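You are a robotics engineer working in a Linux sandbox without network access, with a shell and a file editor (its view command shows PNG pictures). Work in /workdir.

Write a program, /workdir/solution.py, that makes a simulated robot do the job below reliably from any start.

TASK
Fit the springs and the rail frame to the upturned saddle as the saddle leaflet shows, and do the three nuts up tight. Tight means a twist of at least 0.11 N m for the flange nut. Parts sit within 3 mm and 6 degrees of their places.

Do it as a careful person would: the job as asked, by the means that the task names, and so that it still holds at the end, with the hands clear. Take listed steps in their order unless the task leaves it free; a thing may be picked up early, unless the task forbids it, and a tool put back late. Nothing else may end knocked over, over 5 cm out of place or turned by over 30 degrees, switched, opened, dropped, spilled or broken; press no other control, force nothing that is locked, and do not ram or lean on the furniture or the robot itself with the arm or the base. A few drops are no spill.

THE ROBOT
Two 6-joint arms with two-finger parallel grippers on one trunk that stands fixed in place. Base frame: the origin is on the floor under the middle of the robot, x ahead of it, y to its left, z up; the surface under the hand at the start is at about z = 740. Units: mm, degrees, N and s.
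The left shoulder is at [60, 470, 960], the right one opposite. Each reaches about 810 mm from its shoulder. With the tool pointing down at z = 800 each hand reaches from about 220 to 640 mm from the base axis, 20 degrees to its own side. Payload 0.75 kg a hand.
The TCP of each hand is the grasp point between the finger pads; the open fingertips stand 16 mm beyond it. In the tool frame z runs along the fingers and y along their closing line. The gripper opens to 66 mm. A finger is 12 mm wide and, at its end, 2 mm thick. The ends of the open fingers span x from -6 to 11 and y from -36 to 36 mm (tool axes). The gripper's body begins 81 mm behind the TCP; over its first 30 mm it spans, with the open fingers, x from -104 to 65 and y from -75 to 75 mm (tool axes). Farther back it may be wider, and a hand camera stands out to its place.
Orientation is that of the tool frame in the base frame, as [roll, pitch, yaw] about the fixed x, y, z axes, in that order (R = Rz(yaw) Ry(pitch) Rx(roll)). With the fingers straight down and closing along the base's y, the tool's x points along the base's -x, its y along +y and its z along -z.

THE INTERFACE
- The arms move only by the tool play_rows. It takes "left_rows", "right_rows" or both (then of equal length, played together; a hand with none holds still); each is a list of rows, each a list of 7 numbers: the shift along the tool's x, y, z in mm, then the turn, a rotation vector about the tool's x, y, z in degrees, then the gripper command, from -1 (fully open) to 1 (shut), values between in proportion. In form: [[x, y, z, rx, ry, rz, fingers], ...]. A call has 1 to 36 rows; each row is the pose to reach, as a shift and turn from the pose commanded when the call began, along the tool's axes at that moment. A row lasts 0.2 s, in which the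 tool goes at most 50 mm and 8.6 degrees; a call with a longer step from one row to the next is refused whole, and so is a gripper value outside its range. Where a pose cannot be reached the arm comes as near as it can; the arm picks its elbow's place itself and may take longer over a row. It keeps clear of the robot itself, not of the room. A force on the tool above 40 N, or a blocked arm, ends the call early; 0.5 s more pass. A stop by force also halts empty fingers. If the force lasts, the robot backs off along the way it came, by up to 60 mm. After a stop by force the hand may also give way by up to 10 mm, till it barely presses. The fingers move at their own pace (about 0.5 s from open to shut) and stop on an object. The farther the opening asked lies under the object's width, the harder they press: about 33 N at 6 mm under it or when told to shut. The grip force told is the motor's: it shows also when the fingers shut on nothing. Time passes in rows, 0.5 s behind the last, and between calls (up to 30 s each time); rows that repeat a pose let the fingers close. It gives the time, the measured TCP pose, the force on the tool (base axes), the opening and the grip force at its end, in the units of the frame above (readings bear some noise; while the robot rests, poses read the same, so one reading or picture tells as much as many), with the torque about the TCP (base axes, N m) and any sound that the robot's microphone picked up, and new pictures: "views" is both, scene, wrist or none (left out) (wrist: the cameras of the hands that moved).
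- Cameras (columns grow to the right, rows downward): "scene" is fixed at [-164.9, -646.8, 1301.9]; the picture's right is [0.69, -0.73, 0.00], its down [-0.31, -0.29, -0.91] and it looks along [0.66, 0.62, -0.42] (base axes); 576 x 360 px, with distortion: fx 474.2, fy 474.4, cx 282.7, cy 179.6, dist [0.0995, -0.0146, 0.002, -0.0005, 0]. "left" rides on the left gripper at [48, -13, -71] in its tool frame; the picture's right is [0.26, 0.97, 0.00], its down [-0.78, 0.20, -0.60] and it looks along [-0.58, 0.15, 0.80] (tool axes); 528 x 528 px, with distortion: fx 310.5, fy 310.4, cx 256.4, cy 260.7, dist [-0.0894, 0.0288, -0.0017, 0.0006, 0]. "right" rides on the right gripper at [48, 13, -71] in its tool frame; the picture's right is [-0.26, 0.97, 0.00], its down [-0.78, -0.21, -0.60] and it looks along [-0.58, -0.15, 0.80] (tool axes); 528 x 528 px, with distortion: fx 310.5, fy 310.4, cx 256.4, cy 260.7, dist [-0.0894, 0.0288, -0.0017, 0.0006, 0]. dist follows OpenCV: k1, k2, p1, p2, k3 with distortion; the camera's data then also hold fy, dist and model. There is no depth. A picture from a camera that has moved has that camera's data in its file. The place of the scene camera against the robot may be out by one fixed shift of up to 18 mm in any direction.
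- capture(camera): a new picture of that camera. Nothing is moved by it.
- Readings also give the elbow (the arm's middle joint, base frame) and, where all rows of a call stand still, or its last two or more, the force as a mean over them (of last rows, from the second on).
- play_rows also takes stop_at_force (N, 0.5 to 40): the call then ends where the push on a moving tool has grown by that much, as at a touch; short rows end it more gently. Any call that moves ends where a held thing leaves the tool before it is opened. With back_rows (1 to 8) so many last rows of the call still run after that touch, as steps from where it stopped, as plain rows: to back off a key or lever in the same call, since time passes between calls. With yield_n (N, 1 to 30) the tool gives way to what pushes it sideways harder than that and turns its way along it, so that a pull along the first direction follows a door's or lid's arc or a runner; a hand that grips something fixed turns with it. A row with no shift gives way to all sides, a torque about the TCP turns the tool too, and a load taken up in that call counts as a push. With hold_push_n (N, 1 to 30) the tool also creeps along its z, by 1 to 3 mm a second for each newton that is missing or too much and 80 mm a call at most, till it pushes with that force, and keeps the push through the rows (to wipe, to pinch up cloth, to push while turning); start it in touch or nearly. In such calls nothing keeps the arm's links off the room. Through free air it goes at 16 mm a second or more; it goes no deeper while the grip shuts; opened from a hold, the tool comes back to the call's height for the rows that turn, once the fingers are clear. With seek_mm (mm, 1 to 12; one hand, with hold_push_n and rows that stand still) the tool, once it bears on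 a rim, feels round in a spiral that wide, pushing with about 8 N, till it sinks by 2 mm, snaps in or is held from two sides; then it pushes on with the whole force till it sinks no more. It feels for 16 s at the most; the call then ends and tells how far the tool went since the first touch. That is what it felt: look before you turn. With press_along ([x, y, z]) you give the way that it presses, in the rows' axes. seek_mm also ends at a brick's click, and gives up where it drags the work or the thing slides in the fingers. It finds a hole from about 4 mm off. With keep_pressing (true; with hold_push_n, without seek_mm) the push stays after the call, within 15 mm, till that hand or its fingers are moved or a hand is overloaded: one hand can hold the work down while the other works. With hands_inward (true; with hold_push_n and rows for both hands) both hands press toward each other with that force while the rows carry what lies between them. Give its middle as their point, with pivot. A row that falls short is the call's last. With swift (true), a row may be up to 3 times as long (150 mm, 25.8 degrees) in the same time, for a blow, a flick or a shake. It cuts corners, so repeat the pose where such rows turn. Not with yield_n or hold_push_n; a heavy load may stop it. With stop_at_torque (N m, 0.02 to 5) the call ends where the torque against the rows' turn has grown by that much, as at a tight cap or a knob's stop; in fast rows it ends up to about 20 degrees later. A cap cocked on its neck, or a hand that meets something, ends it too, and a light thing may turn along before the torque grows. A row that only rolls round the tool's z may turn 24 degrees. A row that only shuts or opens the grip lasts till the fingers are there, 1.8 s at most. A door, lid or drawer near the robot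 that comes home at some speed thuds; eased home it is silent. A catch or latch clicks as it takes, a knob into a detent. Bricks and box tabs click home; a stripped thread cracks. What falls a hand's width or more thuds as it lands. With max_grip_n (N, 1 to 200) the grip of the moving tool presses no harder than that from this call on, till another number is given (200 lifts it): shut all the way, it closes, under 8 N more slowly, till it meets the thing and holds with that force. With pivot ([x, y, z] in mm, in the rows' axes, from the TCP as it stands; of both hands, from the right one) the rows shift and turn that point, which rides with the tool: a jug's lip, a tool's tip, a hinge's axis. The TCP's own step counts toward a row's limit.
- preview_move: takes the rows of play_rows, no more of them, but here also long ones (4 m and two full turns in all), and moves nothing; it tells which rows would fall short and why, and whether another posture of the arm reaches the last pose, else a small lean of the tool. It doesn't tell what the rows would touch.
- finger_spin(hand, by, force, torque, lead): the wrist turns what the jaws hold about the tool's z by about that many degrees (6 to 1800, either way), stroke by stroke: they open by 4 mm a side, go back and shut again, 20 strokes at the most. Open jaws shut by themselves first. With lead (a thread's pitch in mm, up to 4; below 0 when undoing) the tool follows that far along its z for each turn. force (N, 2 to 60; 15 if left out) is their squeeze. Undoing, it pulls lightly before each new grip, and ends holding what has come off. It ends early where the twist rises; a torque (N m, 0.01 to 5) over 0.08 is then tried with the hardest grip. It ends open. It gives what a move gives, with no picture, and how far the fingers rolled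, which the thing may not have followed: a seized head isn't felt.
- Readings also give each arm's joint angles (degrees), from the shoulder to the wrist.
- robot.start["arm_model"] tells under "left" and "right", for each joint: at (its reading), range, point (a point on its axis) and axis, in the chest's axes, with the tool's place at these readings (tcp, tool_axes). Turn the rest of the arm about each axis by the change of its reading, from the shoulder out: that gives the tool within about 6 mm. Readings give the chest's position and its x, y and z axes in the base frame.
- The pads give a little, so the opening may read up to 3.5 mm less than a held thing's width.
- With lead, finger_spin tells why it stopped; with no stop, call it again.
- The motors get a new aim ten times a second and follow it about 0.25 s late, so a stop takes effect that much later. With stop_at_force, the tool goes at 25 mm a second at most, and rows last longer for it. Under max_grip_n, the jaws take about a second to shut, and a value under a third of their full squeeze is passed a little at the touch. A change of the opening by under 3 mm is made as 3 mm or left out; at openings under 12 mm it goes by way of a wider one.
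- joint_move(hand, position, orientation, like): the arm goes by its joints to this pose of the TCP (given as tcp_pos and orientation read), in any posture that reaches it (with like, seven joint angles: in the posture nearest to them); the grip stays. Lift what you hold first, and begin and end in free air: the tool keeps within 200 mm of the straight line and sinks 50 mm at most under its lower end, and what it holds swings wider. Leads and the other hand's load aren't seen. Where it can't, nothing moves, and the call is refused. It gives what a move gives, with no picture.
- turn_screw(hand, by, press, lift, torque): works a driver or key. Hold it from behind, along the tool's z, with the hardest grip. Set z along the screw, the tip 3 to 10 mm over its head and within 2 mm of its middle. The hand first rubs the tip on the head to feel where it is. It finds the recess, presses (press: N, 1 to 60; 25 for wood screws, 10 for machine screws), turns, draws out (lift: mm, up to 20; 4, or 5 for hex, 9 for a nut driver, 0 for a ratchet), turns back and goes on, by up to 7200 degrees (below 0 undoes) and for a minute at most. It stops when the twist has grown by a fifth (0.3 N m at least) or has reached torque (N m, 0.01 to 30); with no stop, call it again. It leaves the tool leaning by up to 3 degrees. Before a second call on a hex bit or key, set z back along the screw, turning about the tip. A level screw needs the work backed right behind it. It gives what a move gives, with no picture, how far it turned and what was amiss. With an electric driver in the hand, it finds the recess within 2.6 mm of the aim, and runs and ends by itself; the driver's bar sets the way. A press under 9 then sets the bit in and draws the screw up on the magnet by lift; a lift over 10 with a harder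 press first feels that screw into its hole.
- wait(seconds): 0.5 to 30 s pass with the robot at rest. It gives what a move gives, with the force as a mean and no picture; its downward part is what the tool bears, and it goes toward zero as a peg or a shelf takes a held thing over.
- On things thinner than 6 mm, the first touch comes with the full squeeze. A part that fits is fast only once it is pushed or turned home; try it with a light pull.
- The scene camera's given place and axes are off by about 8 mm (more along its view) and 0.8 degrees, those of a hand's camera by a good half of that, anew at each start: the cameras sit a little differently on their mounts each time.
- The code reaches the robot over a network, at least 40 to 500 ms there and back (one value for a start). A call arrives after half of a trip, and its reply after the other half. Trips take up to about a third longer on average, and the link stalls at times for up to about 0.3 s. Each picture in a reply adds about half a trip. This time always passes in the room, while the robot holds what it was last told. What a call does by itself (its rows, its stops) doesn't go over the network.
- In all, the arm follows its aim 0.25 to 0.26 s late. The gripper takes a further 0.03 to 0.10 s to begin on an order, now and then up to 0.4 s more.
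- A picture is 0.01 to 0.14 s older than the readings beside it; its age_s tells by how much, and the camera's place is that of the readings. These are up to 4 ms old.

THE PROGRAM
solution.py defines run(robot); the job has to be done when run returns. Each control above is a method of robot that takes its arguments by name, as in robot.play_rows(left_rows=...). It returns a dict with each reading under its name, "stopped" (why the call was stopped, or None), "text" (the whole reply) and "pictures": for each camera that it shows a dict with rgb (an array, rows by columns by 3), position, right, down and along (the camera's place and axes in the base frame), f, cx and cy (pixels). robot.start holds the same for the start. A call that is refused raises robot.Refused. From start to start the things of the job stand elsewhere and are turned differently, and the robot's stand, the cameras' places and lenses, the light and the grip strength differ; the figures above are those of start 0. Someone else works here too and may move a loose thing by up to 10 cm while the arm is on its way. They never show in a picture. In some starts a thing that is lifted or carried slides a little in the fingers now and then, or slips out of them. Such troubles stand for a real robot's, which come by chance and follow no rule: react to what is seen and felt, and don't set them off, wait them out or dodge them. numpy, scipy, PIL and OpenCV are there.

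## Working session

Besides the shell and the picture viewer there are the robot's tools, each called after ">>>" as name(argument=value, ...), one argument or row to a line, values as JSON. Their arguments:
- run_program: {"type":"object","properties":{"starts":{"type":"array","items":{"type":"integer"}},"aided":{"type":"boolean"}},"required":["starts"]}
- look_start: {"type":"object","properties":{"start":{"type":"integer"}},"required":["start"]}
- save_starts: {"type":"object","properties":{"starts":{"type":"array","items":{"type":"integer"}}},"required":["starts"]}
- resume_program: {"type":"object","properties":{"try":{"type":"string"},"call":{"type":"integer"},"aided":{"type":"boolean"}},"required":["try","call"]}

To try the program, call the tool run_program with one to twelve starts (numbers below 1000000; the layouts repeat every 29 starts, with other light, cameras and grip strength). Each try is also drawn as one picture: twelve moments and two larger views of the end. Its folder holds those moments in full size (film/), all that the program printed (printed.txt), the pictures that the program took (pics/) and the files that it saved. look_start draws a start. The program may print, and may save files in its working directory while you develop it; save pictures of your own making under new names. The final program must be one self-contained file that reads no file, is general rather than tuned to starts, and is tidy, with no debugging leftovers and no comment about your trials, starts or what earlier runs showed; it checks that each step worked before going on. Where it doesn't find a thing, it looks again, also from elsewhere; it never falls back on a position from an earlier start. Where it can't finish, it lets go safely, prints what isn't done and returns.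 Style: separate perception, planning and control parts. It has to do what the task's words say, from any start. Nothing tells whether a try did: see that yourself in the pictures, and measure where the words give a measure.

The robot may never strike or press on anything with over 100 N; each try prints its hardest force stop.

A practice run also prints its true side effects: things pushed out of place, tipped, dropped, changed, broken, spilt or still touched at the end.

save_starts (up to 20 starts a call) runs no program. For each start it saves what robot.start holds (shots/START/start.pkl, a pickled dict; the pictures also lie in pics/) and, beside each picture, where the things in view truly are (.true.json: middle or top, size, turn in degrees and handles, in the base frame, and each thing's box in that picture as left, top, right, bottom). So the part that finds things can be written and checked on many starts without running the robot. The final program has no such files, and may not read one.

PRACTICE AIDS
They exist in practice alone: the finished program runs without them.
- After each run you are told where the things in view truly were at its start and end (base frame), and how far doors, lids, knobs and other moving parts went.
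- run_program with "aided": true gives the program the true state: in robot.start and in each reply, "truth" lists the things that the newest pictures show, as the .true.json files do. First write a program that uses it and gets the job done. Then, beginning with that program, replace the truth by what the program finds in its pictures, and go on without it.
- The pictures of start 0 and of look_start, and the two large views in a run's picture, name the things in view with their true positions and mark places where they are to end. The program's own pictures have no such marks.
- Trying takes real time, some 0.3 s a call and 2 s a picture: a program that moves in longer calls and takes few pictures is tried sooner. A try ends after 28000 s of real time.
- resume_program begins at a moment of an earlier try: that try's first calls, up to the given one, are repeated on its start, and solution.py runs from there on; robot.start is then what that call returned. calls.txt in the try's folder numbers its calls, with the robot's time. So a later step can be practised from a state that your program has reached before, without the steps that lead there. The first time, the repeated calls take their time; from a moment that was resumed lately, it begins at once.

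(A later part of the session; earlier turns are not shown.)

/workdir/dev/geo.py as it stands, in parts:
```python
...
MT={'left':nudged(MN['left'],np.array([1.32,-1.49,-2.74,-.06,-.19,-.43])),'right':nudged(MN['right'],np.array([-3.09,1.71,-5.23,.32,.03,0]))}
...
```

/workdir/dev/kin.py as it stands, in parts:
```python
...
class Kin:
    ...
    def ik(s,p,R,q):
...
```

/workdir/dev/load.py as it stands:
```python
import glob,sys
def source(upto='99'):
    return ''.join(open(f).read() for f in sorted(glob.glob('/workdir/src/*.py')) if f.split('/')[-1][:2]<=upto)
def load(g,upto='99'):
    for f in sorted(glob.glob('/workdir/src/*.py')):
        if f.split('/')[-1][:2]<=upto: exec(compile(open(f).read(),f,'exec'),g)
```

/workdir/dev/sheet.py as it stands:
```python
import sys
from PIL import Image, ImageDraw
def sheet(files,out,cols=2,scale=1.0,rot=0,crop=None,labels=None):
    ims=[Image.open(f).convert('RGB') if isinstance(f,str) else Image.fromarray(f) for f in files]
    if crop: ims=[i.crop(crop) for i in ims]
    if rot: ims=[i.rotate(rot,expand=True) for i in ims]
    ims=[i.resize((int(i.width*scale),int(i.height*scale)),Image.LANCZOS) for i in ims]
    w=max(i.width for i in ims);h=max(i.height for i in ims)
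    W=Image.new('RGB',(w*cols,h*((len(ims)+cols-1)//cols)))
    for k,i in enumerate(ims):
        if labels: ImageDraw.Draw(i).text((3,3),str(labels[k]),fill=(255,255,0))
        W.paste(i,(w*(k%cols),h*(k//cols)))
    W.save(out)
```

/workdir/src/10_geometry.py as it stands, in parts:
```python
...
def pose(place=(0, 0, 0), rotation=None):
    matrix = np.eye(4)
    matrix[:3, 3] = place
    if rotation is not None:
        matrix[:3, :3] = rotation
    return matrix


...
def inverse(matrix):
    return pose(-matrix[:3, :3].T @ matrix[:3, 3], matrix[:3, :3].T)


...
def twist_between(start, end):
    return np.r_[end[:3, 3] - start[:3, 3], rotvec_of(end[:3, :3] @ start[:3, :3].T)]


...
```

View /workdir/tmp/a.png

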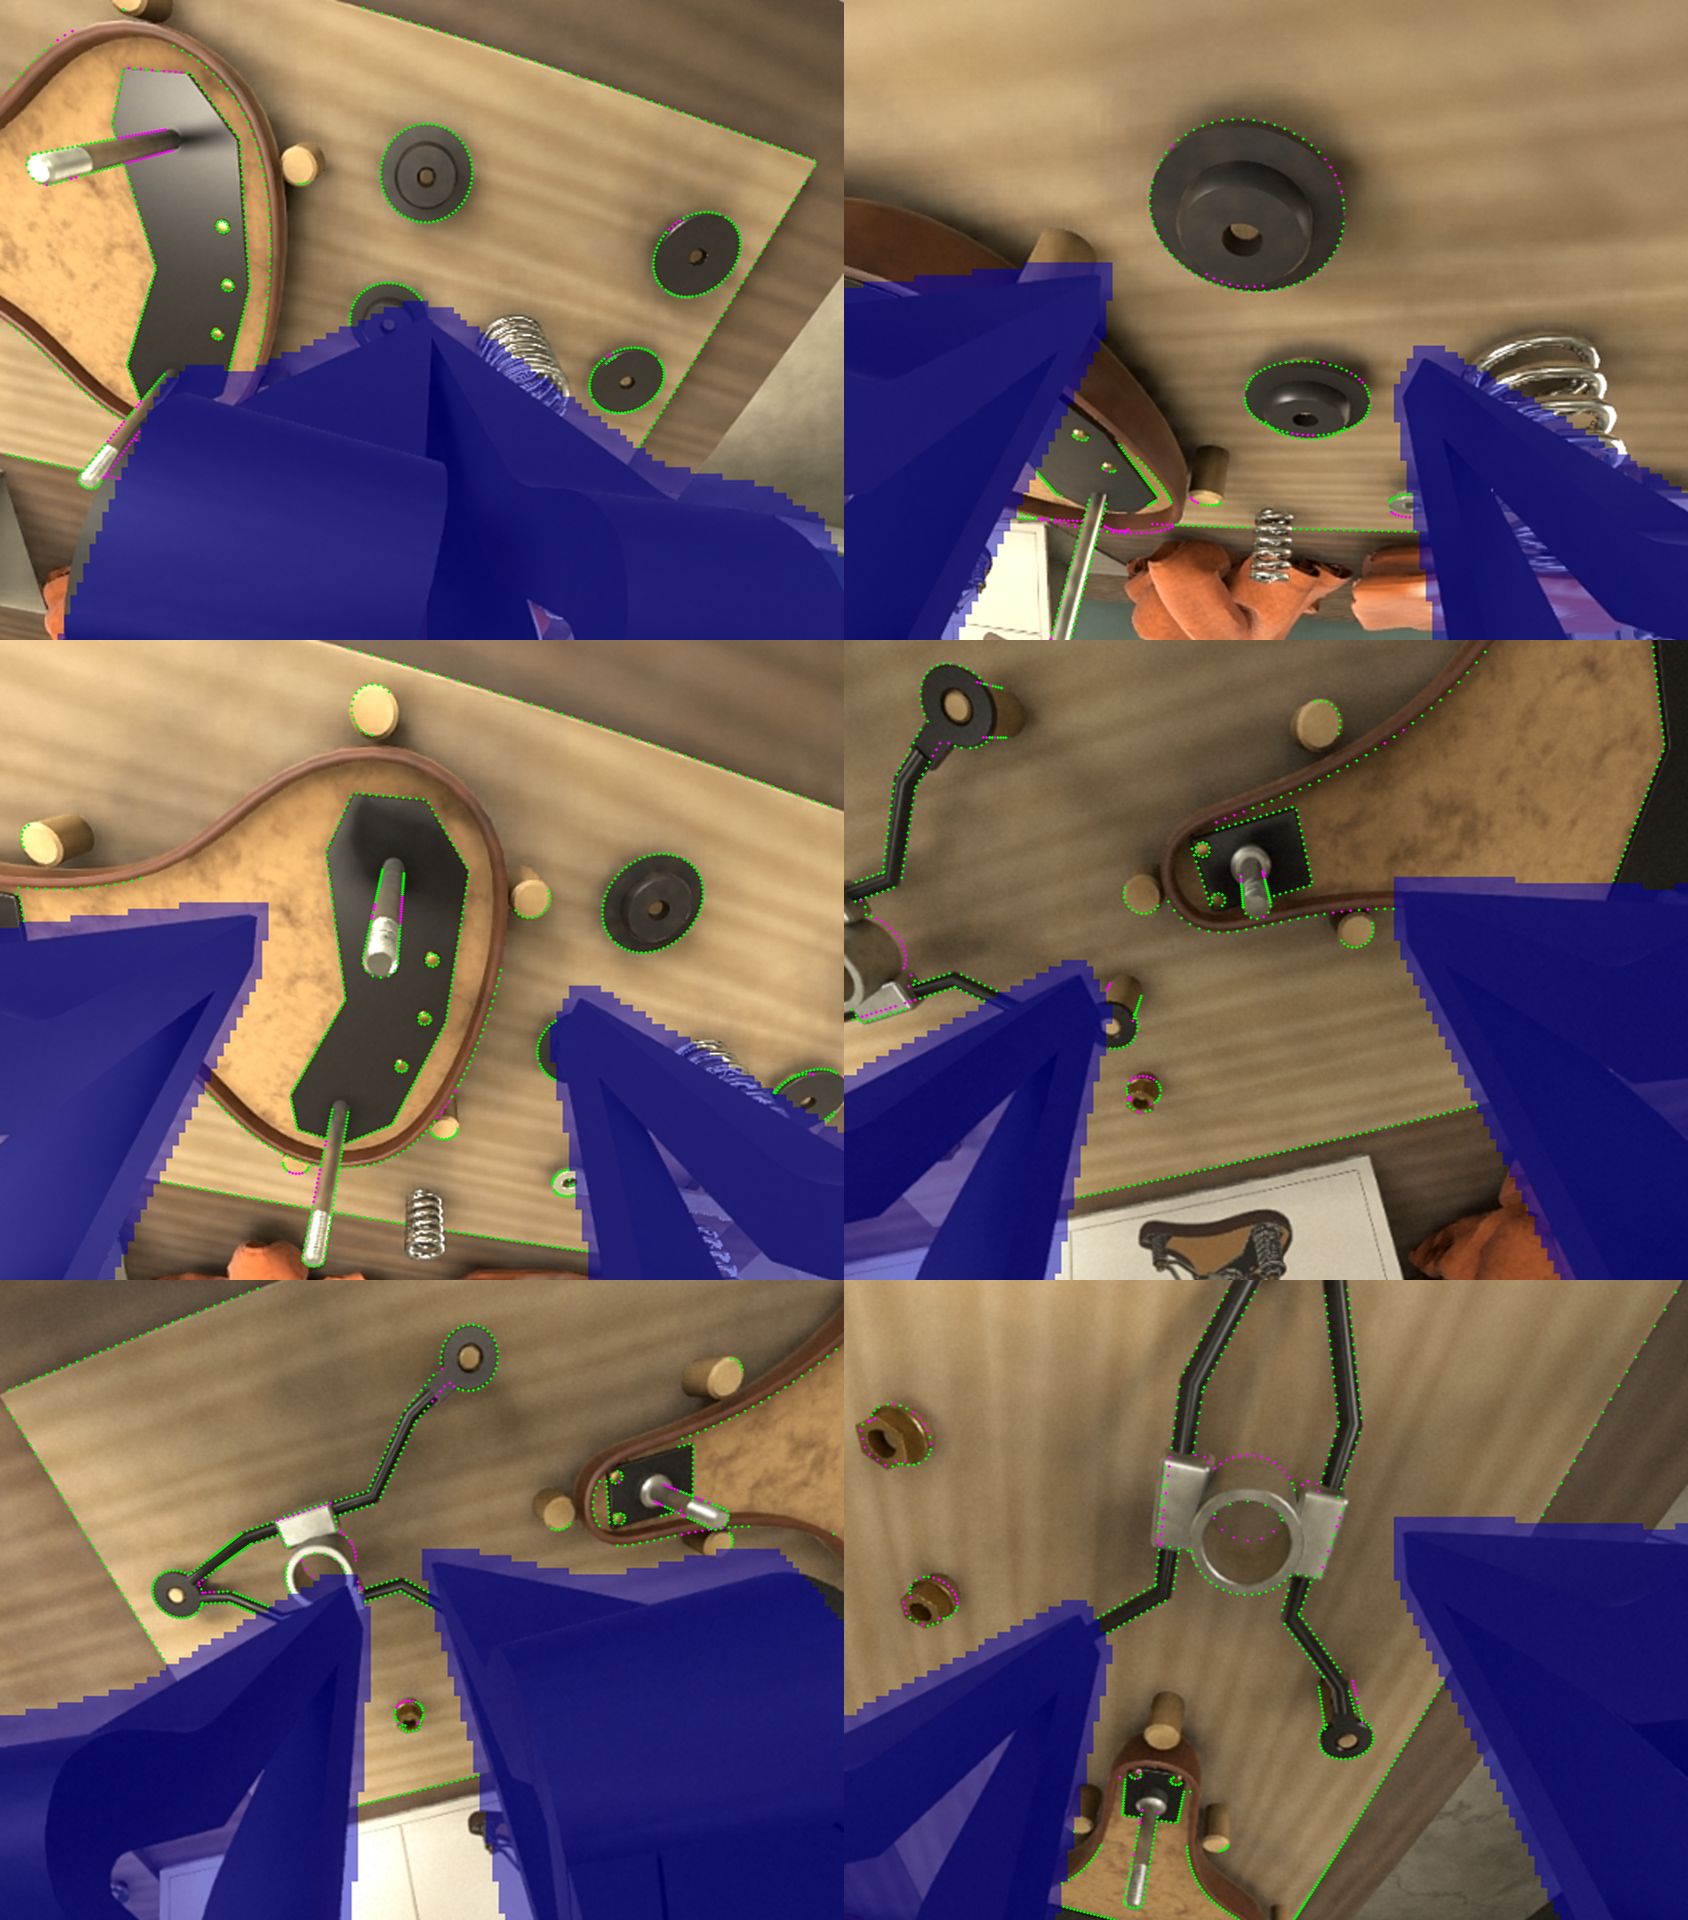

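```bash
cd /workdir; cat > dev/err.py <<'E'
import sys; sys.path.insert(0,'/workdir/dev')
from geo import *
from kin import Kin,J
Rs,ts,X,G=pickle.load(open('tmp/geo1.pkl','rb'))
st=pickle.load(open('shots/11/start.pkl','rb'))
K={s:Kin(st,s) for s in ('left','right')}
for i,r in enumerate(V):
    s=r['side']; T=pose(r[s+'_tcp_pos'],Rotation.from_euler('xyz',r[s+'_orientation'],degrees=True).as_matrix())
    Tt=pose(ts[i],Rs[i])@inverse(MT[s]); q=np.array(r[s+'_joint angles'])[J]
    qr=K[s].ik(T[:3,3],T[:3,:3],q); qt=K[s].ik(Tt[:3,3],Tt[:3,:3],q); qc=K[s].ik(r['cp'],r['cR'],q)
    if i in (1,2,3,4,40,41,42,43): continue
    f=lambda v,n=1:' '.join(f'{x:{5 if n else 4}.{n}f}' for x in v)
    print(f'{i:2d}',f(qr,0),'|',f(twist_between(T,Tt)),'|',f(qt-qr,2),'|',f(np.sign(qr-qc)*(np.abs(qr-qc)>.1),0))
E
python3 dev/err.py
```

```text
 0   39   18   90    0   72   39 |   0.2   2.0  -0.1  -1.5   2.2  -0.9 | -1.38  0.35 -0.47  2.61  1.01 -3.04 |    1   -0   -1   -0    1    1
 5   39   18   90   -0   71   39 |  -0.0   2.0  -0.1  -1.5   2.1  -0.8 | -1.34  0.28 -0.37  2.58  0.91 -2.98 |    1    0   -1   -0    0    1
 6   48   30   58   -0   92   47 |   0.3   3.1  -0.3  -1.1   2.3  -1.8 | -1.25  0.17 -0.20  2.47  0.85 -2.99 |    1   -1    1   -1   -1    0
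 7   48   30   57   -0   93    2 |   0.2   2.0  -0.2  -1.2   2.5  -1.8 | -1.20  0.42 -0.62  2.57  1.06 -2.88 |    1    1   -1   -0    1    0
 8   47   30   57   -0   92  -43 |  -0.6   1.5  -0.3  -1.1   2.5  -1.8 | -1.07  0.49 -0.71  2.54  1.20 -2.75 |    0    1   -1   -1    0   -0
 9   38   18   88   -0   75  -52 |  -0.8   0.6   0.3  -1.5   2.4  -0.9 | -1.20  0.44 -0.67  2.68  1.24 -2.84 |   -1    1   -1   -0    0   -1
10   39   24   79   -1   88   -6 |  -0.5   1.2   0.3  -1.8   2.6  -1.0 | -1.26  0.42 -0.61  2.54  1.12 -2.87 |    1   -1    1   -1    1   -0
11   36   24   80    6   85   34 |   0.1   1.2   1.3  -2.1   2.1  -1.1 | -1.30  0.33 -0.47  2.52  1.03 -2.89 |    0    1   -1    1    1   -1
12   34   19   87   10   77   76 |   0.3   1.4   1.6  -2.0   1.8  -1.0 | -1.30  0.27 -0.38  2.50  1.04 -2.87 |    1    1   -1   -1    1   -1
13   38   18   88   -0   75  128 |  -1.3   2.6  -0.1  -1.4   2.2  -0.9 | -1.28  0.12 -0.12  2.48  0.94 -2.86 |   -0    1    0   -0   -0   -0
14   48   34   73   -0   74    3 |   0.5   2.8  -0.2  -1.1   2.5  -0.9 | -1.26  0.30 -0.45  2.62  1.06 -2.87 |    0    0   -1   -1    1   -0
15   48   34   73    0   74   48 |   0.6   3.6  -0.2  -1.1   2.4  -0.9 | -1.31  0.13 -0.14  2.55  0.85 -2.96 |    0    1   -1    0    1   -1
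16   48   34   73   -0   74   93 |   0.3   4.3  -0.1  -1.0   2.3  -0.9 | -1.32  0.01  0.04  2.49  0.83 -2.90 |    0    1   -1   -0    1   -0
17   48   34   73   -0   73  -42 |  -0.1   2.1  -0.2  -1.0   2.6  -0.9 | -1.19  0.41 -0.63  2.69  1.25 -2.85 |    0    0   -1   -1    1    1
18   48   34   73   -0   73  -86 |  -0.8   2.6  -0.3  -0.9   2.5  -0.9 | -1.12  0.28 -0.39  2.59  1.18 -2.79 |    0    0   -1   -1    1    1
19   39   46   51    1   73   -6 |   1.2   2.8  -0.2  -1.3   1.9  -1.4 | -1.16  0.52 -0.94  2.69  1.22 -2.87 |    0    0   -1    0    1   -1
20   37   51   42    8   81  -54 |   0.7   1.8   1.4  -1.6   1.8  -1.6 | -1.04  0.76 -1.49  2.56  1.64 -2.54 |    0    1   -1   -0    1    1
21   43   45   53  -11   71   45 |   1.6   4.9  -2.1  -0.7   2.3  -1.1 | -1.28  0.39 -0.68  2.64  1.04 -2.98 |   -1    1   -1    1    1   -1
22   43   26   93    1   32   -2 |   4.2   5.0  -1.0  -0.3   1.3  -0.1 | -1.29  0.32 -0.57  2.96  1.09 -3.17 |    1    1   -1   -1    1    1
23   49   34   75    1   41   -1 |   4.2   4.6  -1.4  -0.2   1.4  -0.5 | -1.22  0.35 -0.58  2.79  1.06 -3.00 |    1   -1    1   -1    1    1
24   52   43   62    2   41   -4 |   5.0   5.0  -1.2  -0.1   1.3  -0.7 | -1.22  0.34 -0.67  2.83  1.23 -3.02 |    0   -0    1   -1    1    1
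25   27   24   99   43   49  -89 |   4.9   0.7   4.7  -2.1   0.3  -0.3 | -1.16  0.40 -0.80  2.44  1.45 -2.42 |   -0    1   -0    1   -1   -1
26   40   28  102    0   50   10 |   1.2   3.1  -0.2  -1.1   2.0   0.0 | -1.42  0.33 -0.53  2.74  1.13 -3.14 |   -0   -1   -1   -0    1   -0
27   42   20  122  -21   14   32 |   5.1   8.1  -1.5   0.4   1.0   0.8 | -1.59  0.23 -0.45  4.08  0.94 -4.57 |   -0   -1   -1    1    1   -1
28   22   18  120    0   42   21 |   1.0   2.3  -0.2  -1.3   1.4   0.3 | -1.37  0.44 -0.67  2.54  1.11 -2.93 |    1   -1   -1    1    1   -1
29   32   13  143 -110   19  139 |   6.6  11.7   0.9   1.1   0.0   1.6 | -1.84  0.11 -0.64  3.14  0.35 -3.98 |    0   -1   -1    1   -0   -1
30   11   23  115   30   32  -74 |   4.0   1.5   1.5  -1.7   0.4   0.2 | -1.17  0.52 -0.92  2.63  1.44 -2.58 |    0   -1   -1    1    1   -1
31   20   44   72    0   64   20 |   1.0   2.6  -0.1  -2.1   1.5  -0.6 | -1.25  0.53 -0.96  2.72  1.20 -2.95 |    0   -1   -1    1    1    0
32   18   34   93    8   33  -18 |   3.3   4.0   0.0  -1.1   1.2   0.0 | -1.19  0.62 -1.29  2.76  1.71 -2.75 |    1   -0   -1    1    1   -0
33   21   34   80    0   66   20 |   1.0   2.0  -0.1  -2.0   1.5  -0.6 | -1.22  0.55 -0.92  2.61  1.17 -2.80 |   -1   -1   -1    1   -0   -1
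34   27   27   92    0   61   26 |   0.8   2.3  -0.2  -1.8   1.7  -0.4 | -1.36  0.42 -0.63  2.72  1.03 -3.08 |    0    1   -1    1    1   -1
35   29   18   99    0   65   29 |   0.5   1.2   0.2  -1.7   1.8  -0.5 | -1.31  0.46 -0.69  2.58  1.12 -2.88 |   -0    1   -1    1    1   -1
36   29   17   99    0   64  -31 |  -0.4   0.6   0.2  -1.8   1.9  -0.5 | -1.22  0.41 -0.63  2.67  1.16 -2.87 |   -0    1   -1    1    1    1
37   17   31   87   -5   48   21 |   1.5   3.9  -0.9  -1.4   1.4  -0.3 | -1.28  0.57 -1.08  2.94  1.30 -3.15 |    0   -1   -1    1    1   -1
38   32   40   70   -1   49    2 |   2.5   4.4  -0.5  -0.9   1.5  -0.5 | -1.18  0.49 -0.99  2.68  1.36 -2.82 |    0   -1   -1    1    1   -1
39   37   20   86    1   73   36 |  -1.0  -0.2   1.9   3.6   2.0  -1.2 | -1.79 -0.58  0.65  4.36 -0.44 -1.85 |   -1   -1    1    1    0   -1
44   37   21   86    1   73   36 |  -0.8  -0.2   1.6   3.6   2.0  -1.2 | -1.81 -0.54  0.65  4.35 -0.50 -1.88 |   -1   -1    0    1    0   -1
45   47   30   59    0   91   47 |  -1.2  -1.1   2.7   3.4   2.8   0.1 | -1.72 -0.86  1.04  4.36 -0.63 -1.67 |    0   -1    1    1   -1   -0
46   47   30   58    0   92    3 |  -1.3  -0.3   2.7   3.3   2.8   0.1 | -1.63 -0.73  0.82  4.31 -0.55 -1.57 |    0   -1    0    1   -1    1
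47   47   30   58    0   92  -43 |  -2.1  -0.3   2.9   3.3   2.8   0.1 | -1.56 -0.83  0.94  4.29 -0.54 -1.53 |    0   -1   -0    1   -0   -1
48   37   21   84    0   76  -53 |  -2.2   1.0   2.1   3.7   2.1  -1.0 | -1.60 -0.63  0.70  4.34 -0.44 -1.71 |   -1    1   -1    1    1   -1
49   37   26   74   -1   89   -8 |  -2.1   0.9   1.5   3.8   2.3  -0.7 | -1.64 -0.58  0.67  4.24 -0.46 -1.69 |    0   -1    1    1   -1   -1
50   34   27   75    6   87   33 |  -0.5   0.6   2.9   4.0   2.0  -0.9 | -1.75 -0.54  0.68  4.22 -0.44 -1.81 |    0    1   -1    1    1   -1
51   33   22   82   10   79   75 |  -0.0  -0.3   3.8   4.0   1.6  -1.1 | -1.87 -0.69  0.91  4.34 -0.53 -2.00 |    1    1   -1    0    1   -1
52   37   21   84    1   76  126 |  -1.9  -1.2   1.9   3.8   2.1  -1.1 | -1.88 -0.86  1.10  4.42 -0.68 -1.95 |   -1    1   -0    1   -1   -1
53   44   45   52    0   83   -0 |  -0.4  -0.4   2.8   3.5   2.7  -0.6 | -1.58 -0.73  0.93  4.42 -0.61 -1.61 |   -0   -1   -1    1    1    1
54   44   45   52    0   83   44 |  -0.3  -1.0   2.7   3.5   2.7  -0.6 | -1.64 -0.84  1.14  4.43 -0.73 -1.62 |   -0    0   -1    1    1   -1
55   44   45   52    0   83   89 |  -0.5  -1.6   2.9   3.5   2.6  -0.6 | -1.66 -1.03  1.48  4.40 -0.89 -1.66 |   -0    1   -1    1    1   -1
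56   44   45   52    0   83  -46 |  -1.4  -0.1   2.9   3.5   2.6  -0.5 | -1.47 -0.90  1.22  4.35 -0.76 -1.54 |   -0    1   -1    1    1    1
57   44   45   52    0   83  -91 |  -2.1  -0.5   3.0   3.4   2.6  -0.5 | -1.43 -1.13  1.64  4.30 -0.97 -1.51 |   -0    1   -1    1    1   -1
58   44   29   86    1   41   -2 |   2.9  -3.9   3.4   2.9   2.0  -1.8 | -1.64 -0.60  0.58  4.85 -0.40 -2.07 |   -1    1   -1    1    1   -1
59   50   37   71    0   43   -1 |   3.7  -4.5   4.2   2.7   2.4  -1.4 | -1.58 -0.73  0.73  4.76 -0.44 -1.93 |   -0   -1    1    1    1   -1
60   53   44   59    2   42   -3 |   4.7  -4.8   5.0   2.6   2.5  -1.1 | -1.54 -0.87  0.96  4.75 -0.60 -1.85 |    0   -1    1   -1    1    0
61   31   26   94    1   60   31 |  -0.1  -0.9   1.2   3.6   1.6  -2.0 | -1.81 -0.45  0.62  4.49 -0.53 -2.05 |   -1   -1   -1    1    1   -1
62   31   26   95    1   59  -29 |  -0.4  -0.0   1.5   3.4   1.6  -2.0 | -1.66 -0.38  0.44  4.41 -0.31 -1.88 |   -1   -1    1    1   -1   -1
63   31   26   94    1   59  -89 |  -1.3   0.0   1.8   3.4   1.5  -2.0 | -1.57 -0.57  0.71  4.32 -0.47 -1.75 |   -1   -1   -1    1    0   -1
64   31   26   94    1   59   90 |  -0.4  -1.5   1.5   3.5   1.5  -2.0 | -1.82 -0.58  0.78  4.41 -0.55 -2.06 |   -1   -1   -1    1    1   -1
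65   31   26   94    1   59  151 |  -1.4  -1.5   1.5   3.6   1.6  -2.0 | -1.81 -0.69  0.99  4.54 -0.64 -2.14 |   -1   -1   -1    1    0   -1
```

```bash
cd /workdir; ls -la . src dev tmp runs; wc -l src/* dev/*.py
```

```text
.:
total 40
drwxr-xr-x  9 agent agent 4096 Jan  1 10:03 .
drwxr-xr-x 22 root  root  4096 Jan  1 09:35 ..
drwxr-xr-x  3 agent agent 4096 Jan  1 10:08 dev
drwxr-xr-x  2 agent agent 4096 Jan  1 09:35 pics
drwxr-xr-x  6 agent agent 4096 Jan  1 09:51 runs
drwxr-xr-x 42 agent agent 4096 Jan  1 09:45 shots
-rw-r--r--  1 agent agent 2648 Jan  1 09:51 solution.py
drwxr-xr-x  2 agent agent 4096 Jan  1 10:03 src
drwxr-xr-x  3 agent agent 4096 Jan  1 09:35 start0
drwxr-xr-x  2 agent agent 4096 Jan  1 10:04 tmp

dev:
total 60
drwxr-xr-x 3 agent agent 4096 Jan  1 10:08 .
drwxr-xr-x 9 agent agent 4096 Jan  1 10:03 ..
drwxr-xr-x 2 agent agent 4096 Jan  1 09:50 __pycache__
-rw-r--r-- 1 agent agent 1795 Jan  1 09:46 base.py
-rw-r--r-- 1 agent agent 1015 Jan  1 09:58 click.py
-rw-r--r-- 1 agent agent  766 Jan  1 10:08 err.py
-rw-r--r-- 1 agent agent 3007 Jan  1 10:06 fingerfit.py
-rw-r--r-- 1 agent agent 5245 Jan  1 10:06 geo.py
-rw-r--r-- 1 agent agent 3924 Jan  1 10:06 geofit.py
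-rw-r--r-- 1 agent agent 1456 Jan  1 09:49 kin.py
-rw-r--r-- 1 agent agent  308 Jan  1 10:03 load.py
-rw-r--r-- 1 agent agent 5742 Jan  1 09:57 sfm.py
-rw-r--r-- 1 agent agent  693 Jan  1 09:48 sheet.py

runs:
total 24
drwxr-xr-x 6 agent agent 4096 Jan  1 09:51 .
drwxr-xr-x 9 agent agent 4096 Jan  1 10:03 ..
drwxr-xr-x 3 agent agent 4096 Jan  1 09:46 003_start9
drwxr-xr-x 4 agent agent 4096 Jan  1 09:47 004_start0
drwxr-xr-x 4 agent agent 4096 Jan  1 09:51 005_start0
drwxr-xr-x 4 agent agent 4096 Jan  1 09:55 006_start11

src:
total 32
drwxr-xr-x 2 agent agent 4096 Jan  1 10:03 .
drwxr-xr-x 9 agent agent 4096 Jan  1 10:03 ..
-rw-r--r-- 1 agent agent 2537 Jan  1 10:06 10_geometry.py
-rw-r--r-- 1 agent agent 9427 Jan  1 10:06 20_solids.py
-rw-r--r-- 1 agent agent 7243 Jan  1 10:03 30_picture.py

tmp:
total 66312
drwxr-xr-x 2 agent agent     4096 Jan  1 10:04 .
drwxr-xr-x 9 agent agent     4096 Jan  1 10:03 ..
-rw-r--r-- 1 agent agent 55369744 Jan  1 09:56 V11.pkl
-rw-r--r-- 1 agent agent  3308422 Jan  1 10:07 a.png
-rw-r--r-- 1 agent agent  1677320 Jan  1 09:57 b.png
-rw-r--r-- 1 agent agent   136240 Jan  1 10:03 geo0.pkl
-rw-r--r-- 1 agent agent   136924 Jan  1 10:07 geo1.pkl
-rw-r--r-- 1 agent agent  3082847 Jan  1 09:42 scenes0.png
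-rw-r--r-- 1 agent agent  3077755 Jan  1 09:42 scenes1.png
-rw-r--r-- 1 agent agent  1082336 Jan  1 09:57 sfm11.pkl
-rw-r--r-- 1 agent agent     1045 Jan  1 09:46 tab.py
   96 src/10_geometry.py
  196 src/20_solids.py
  139 src/30_picture.py
   35 dev/base.py
   17 dev/click.py
   13 dev/err.py
   54 dev/fingerfit.py
   67 dev/geo.py
   65 dev/geofit.py
   35 dev/kin.py
    6 dev/load.py
   98 dev/sfm.py
   13 dev/sheet.py
  834 total
```

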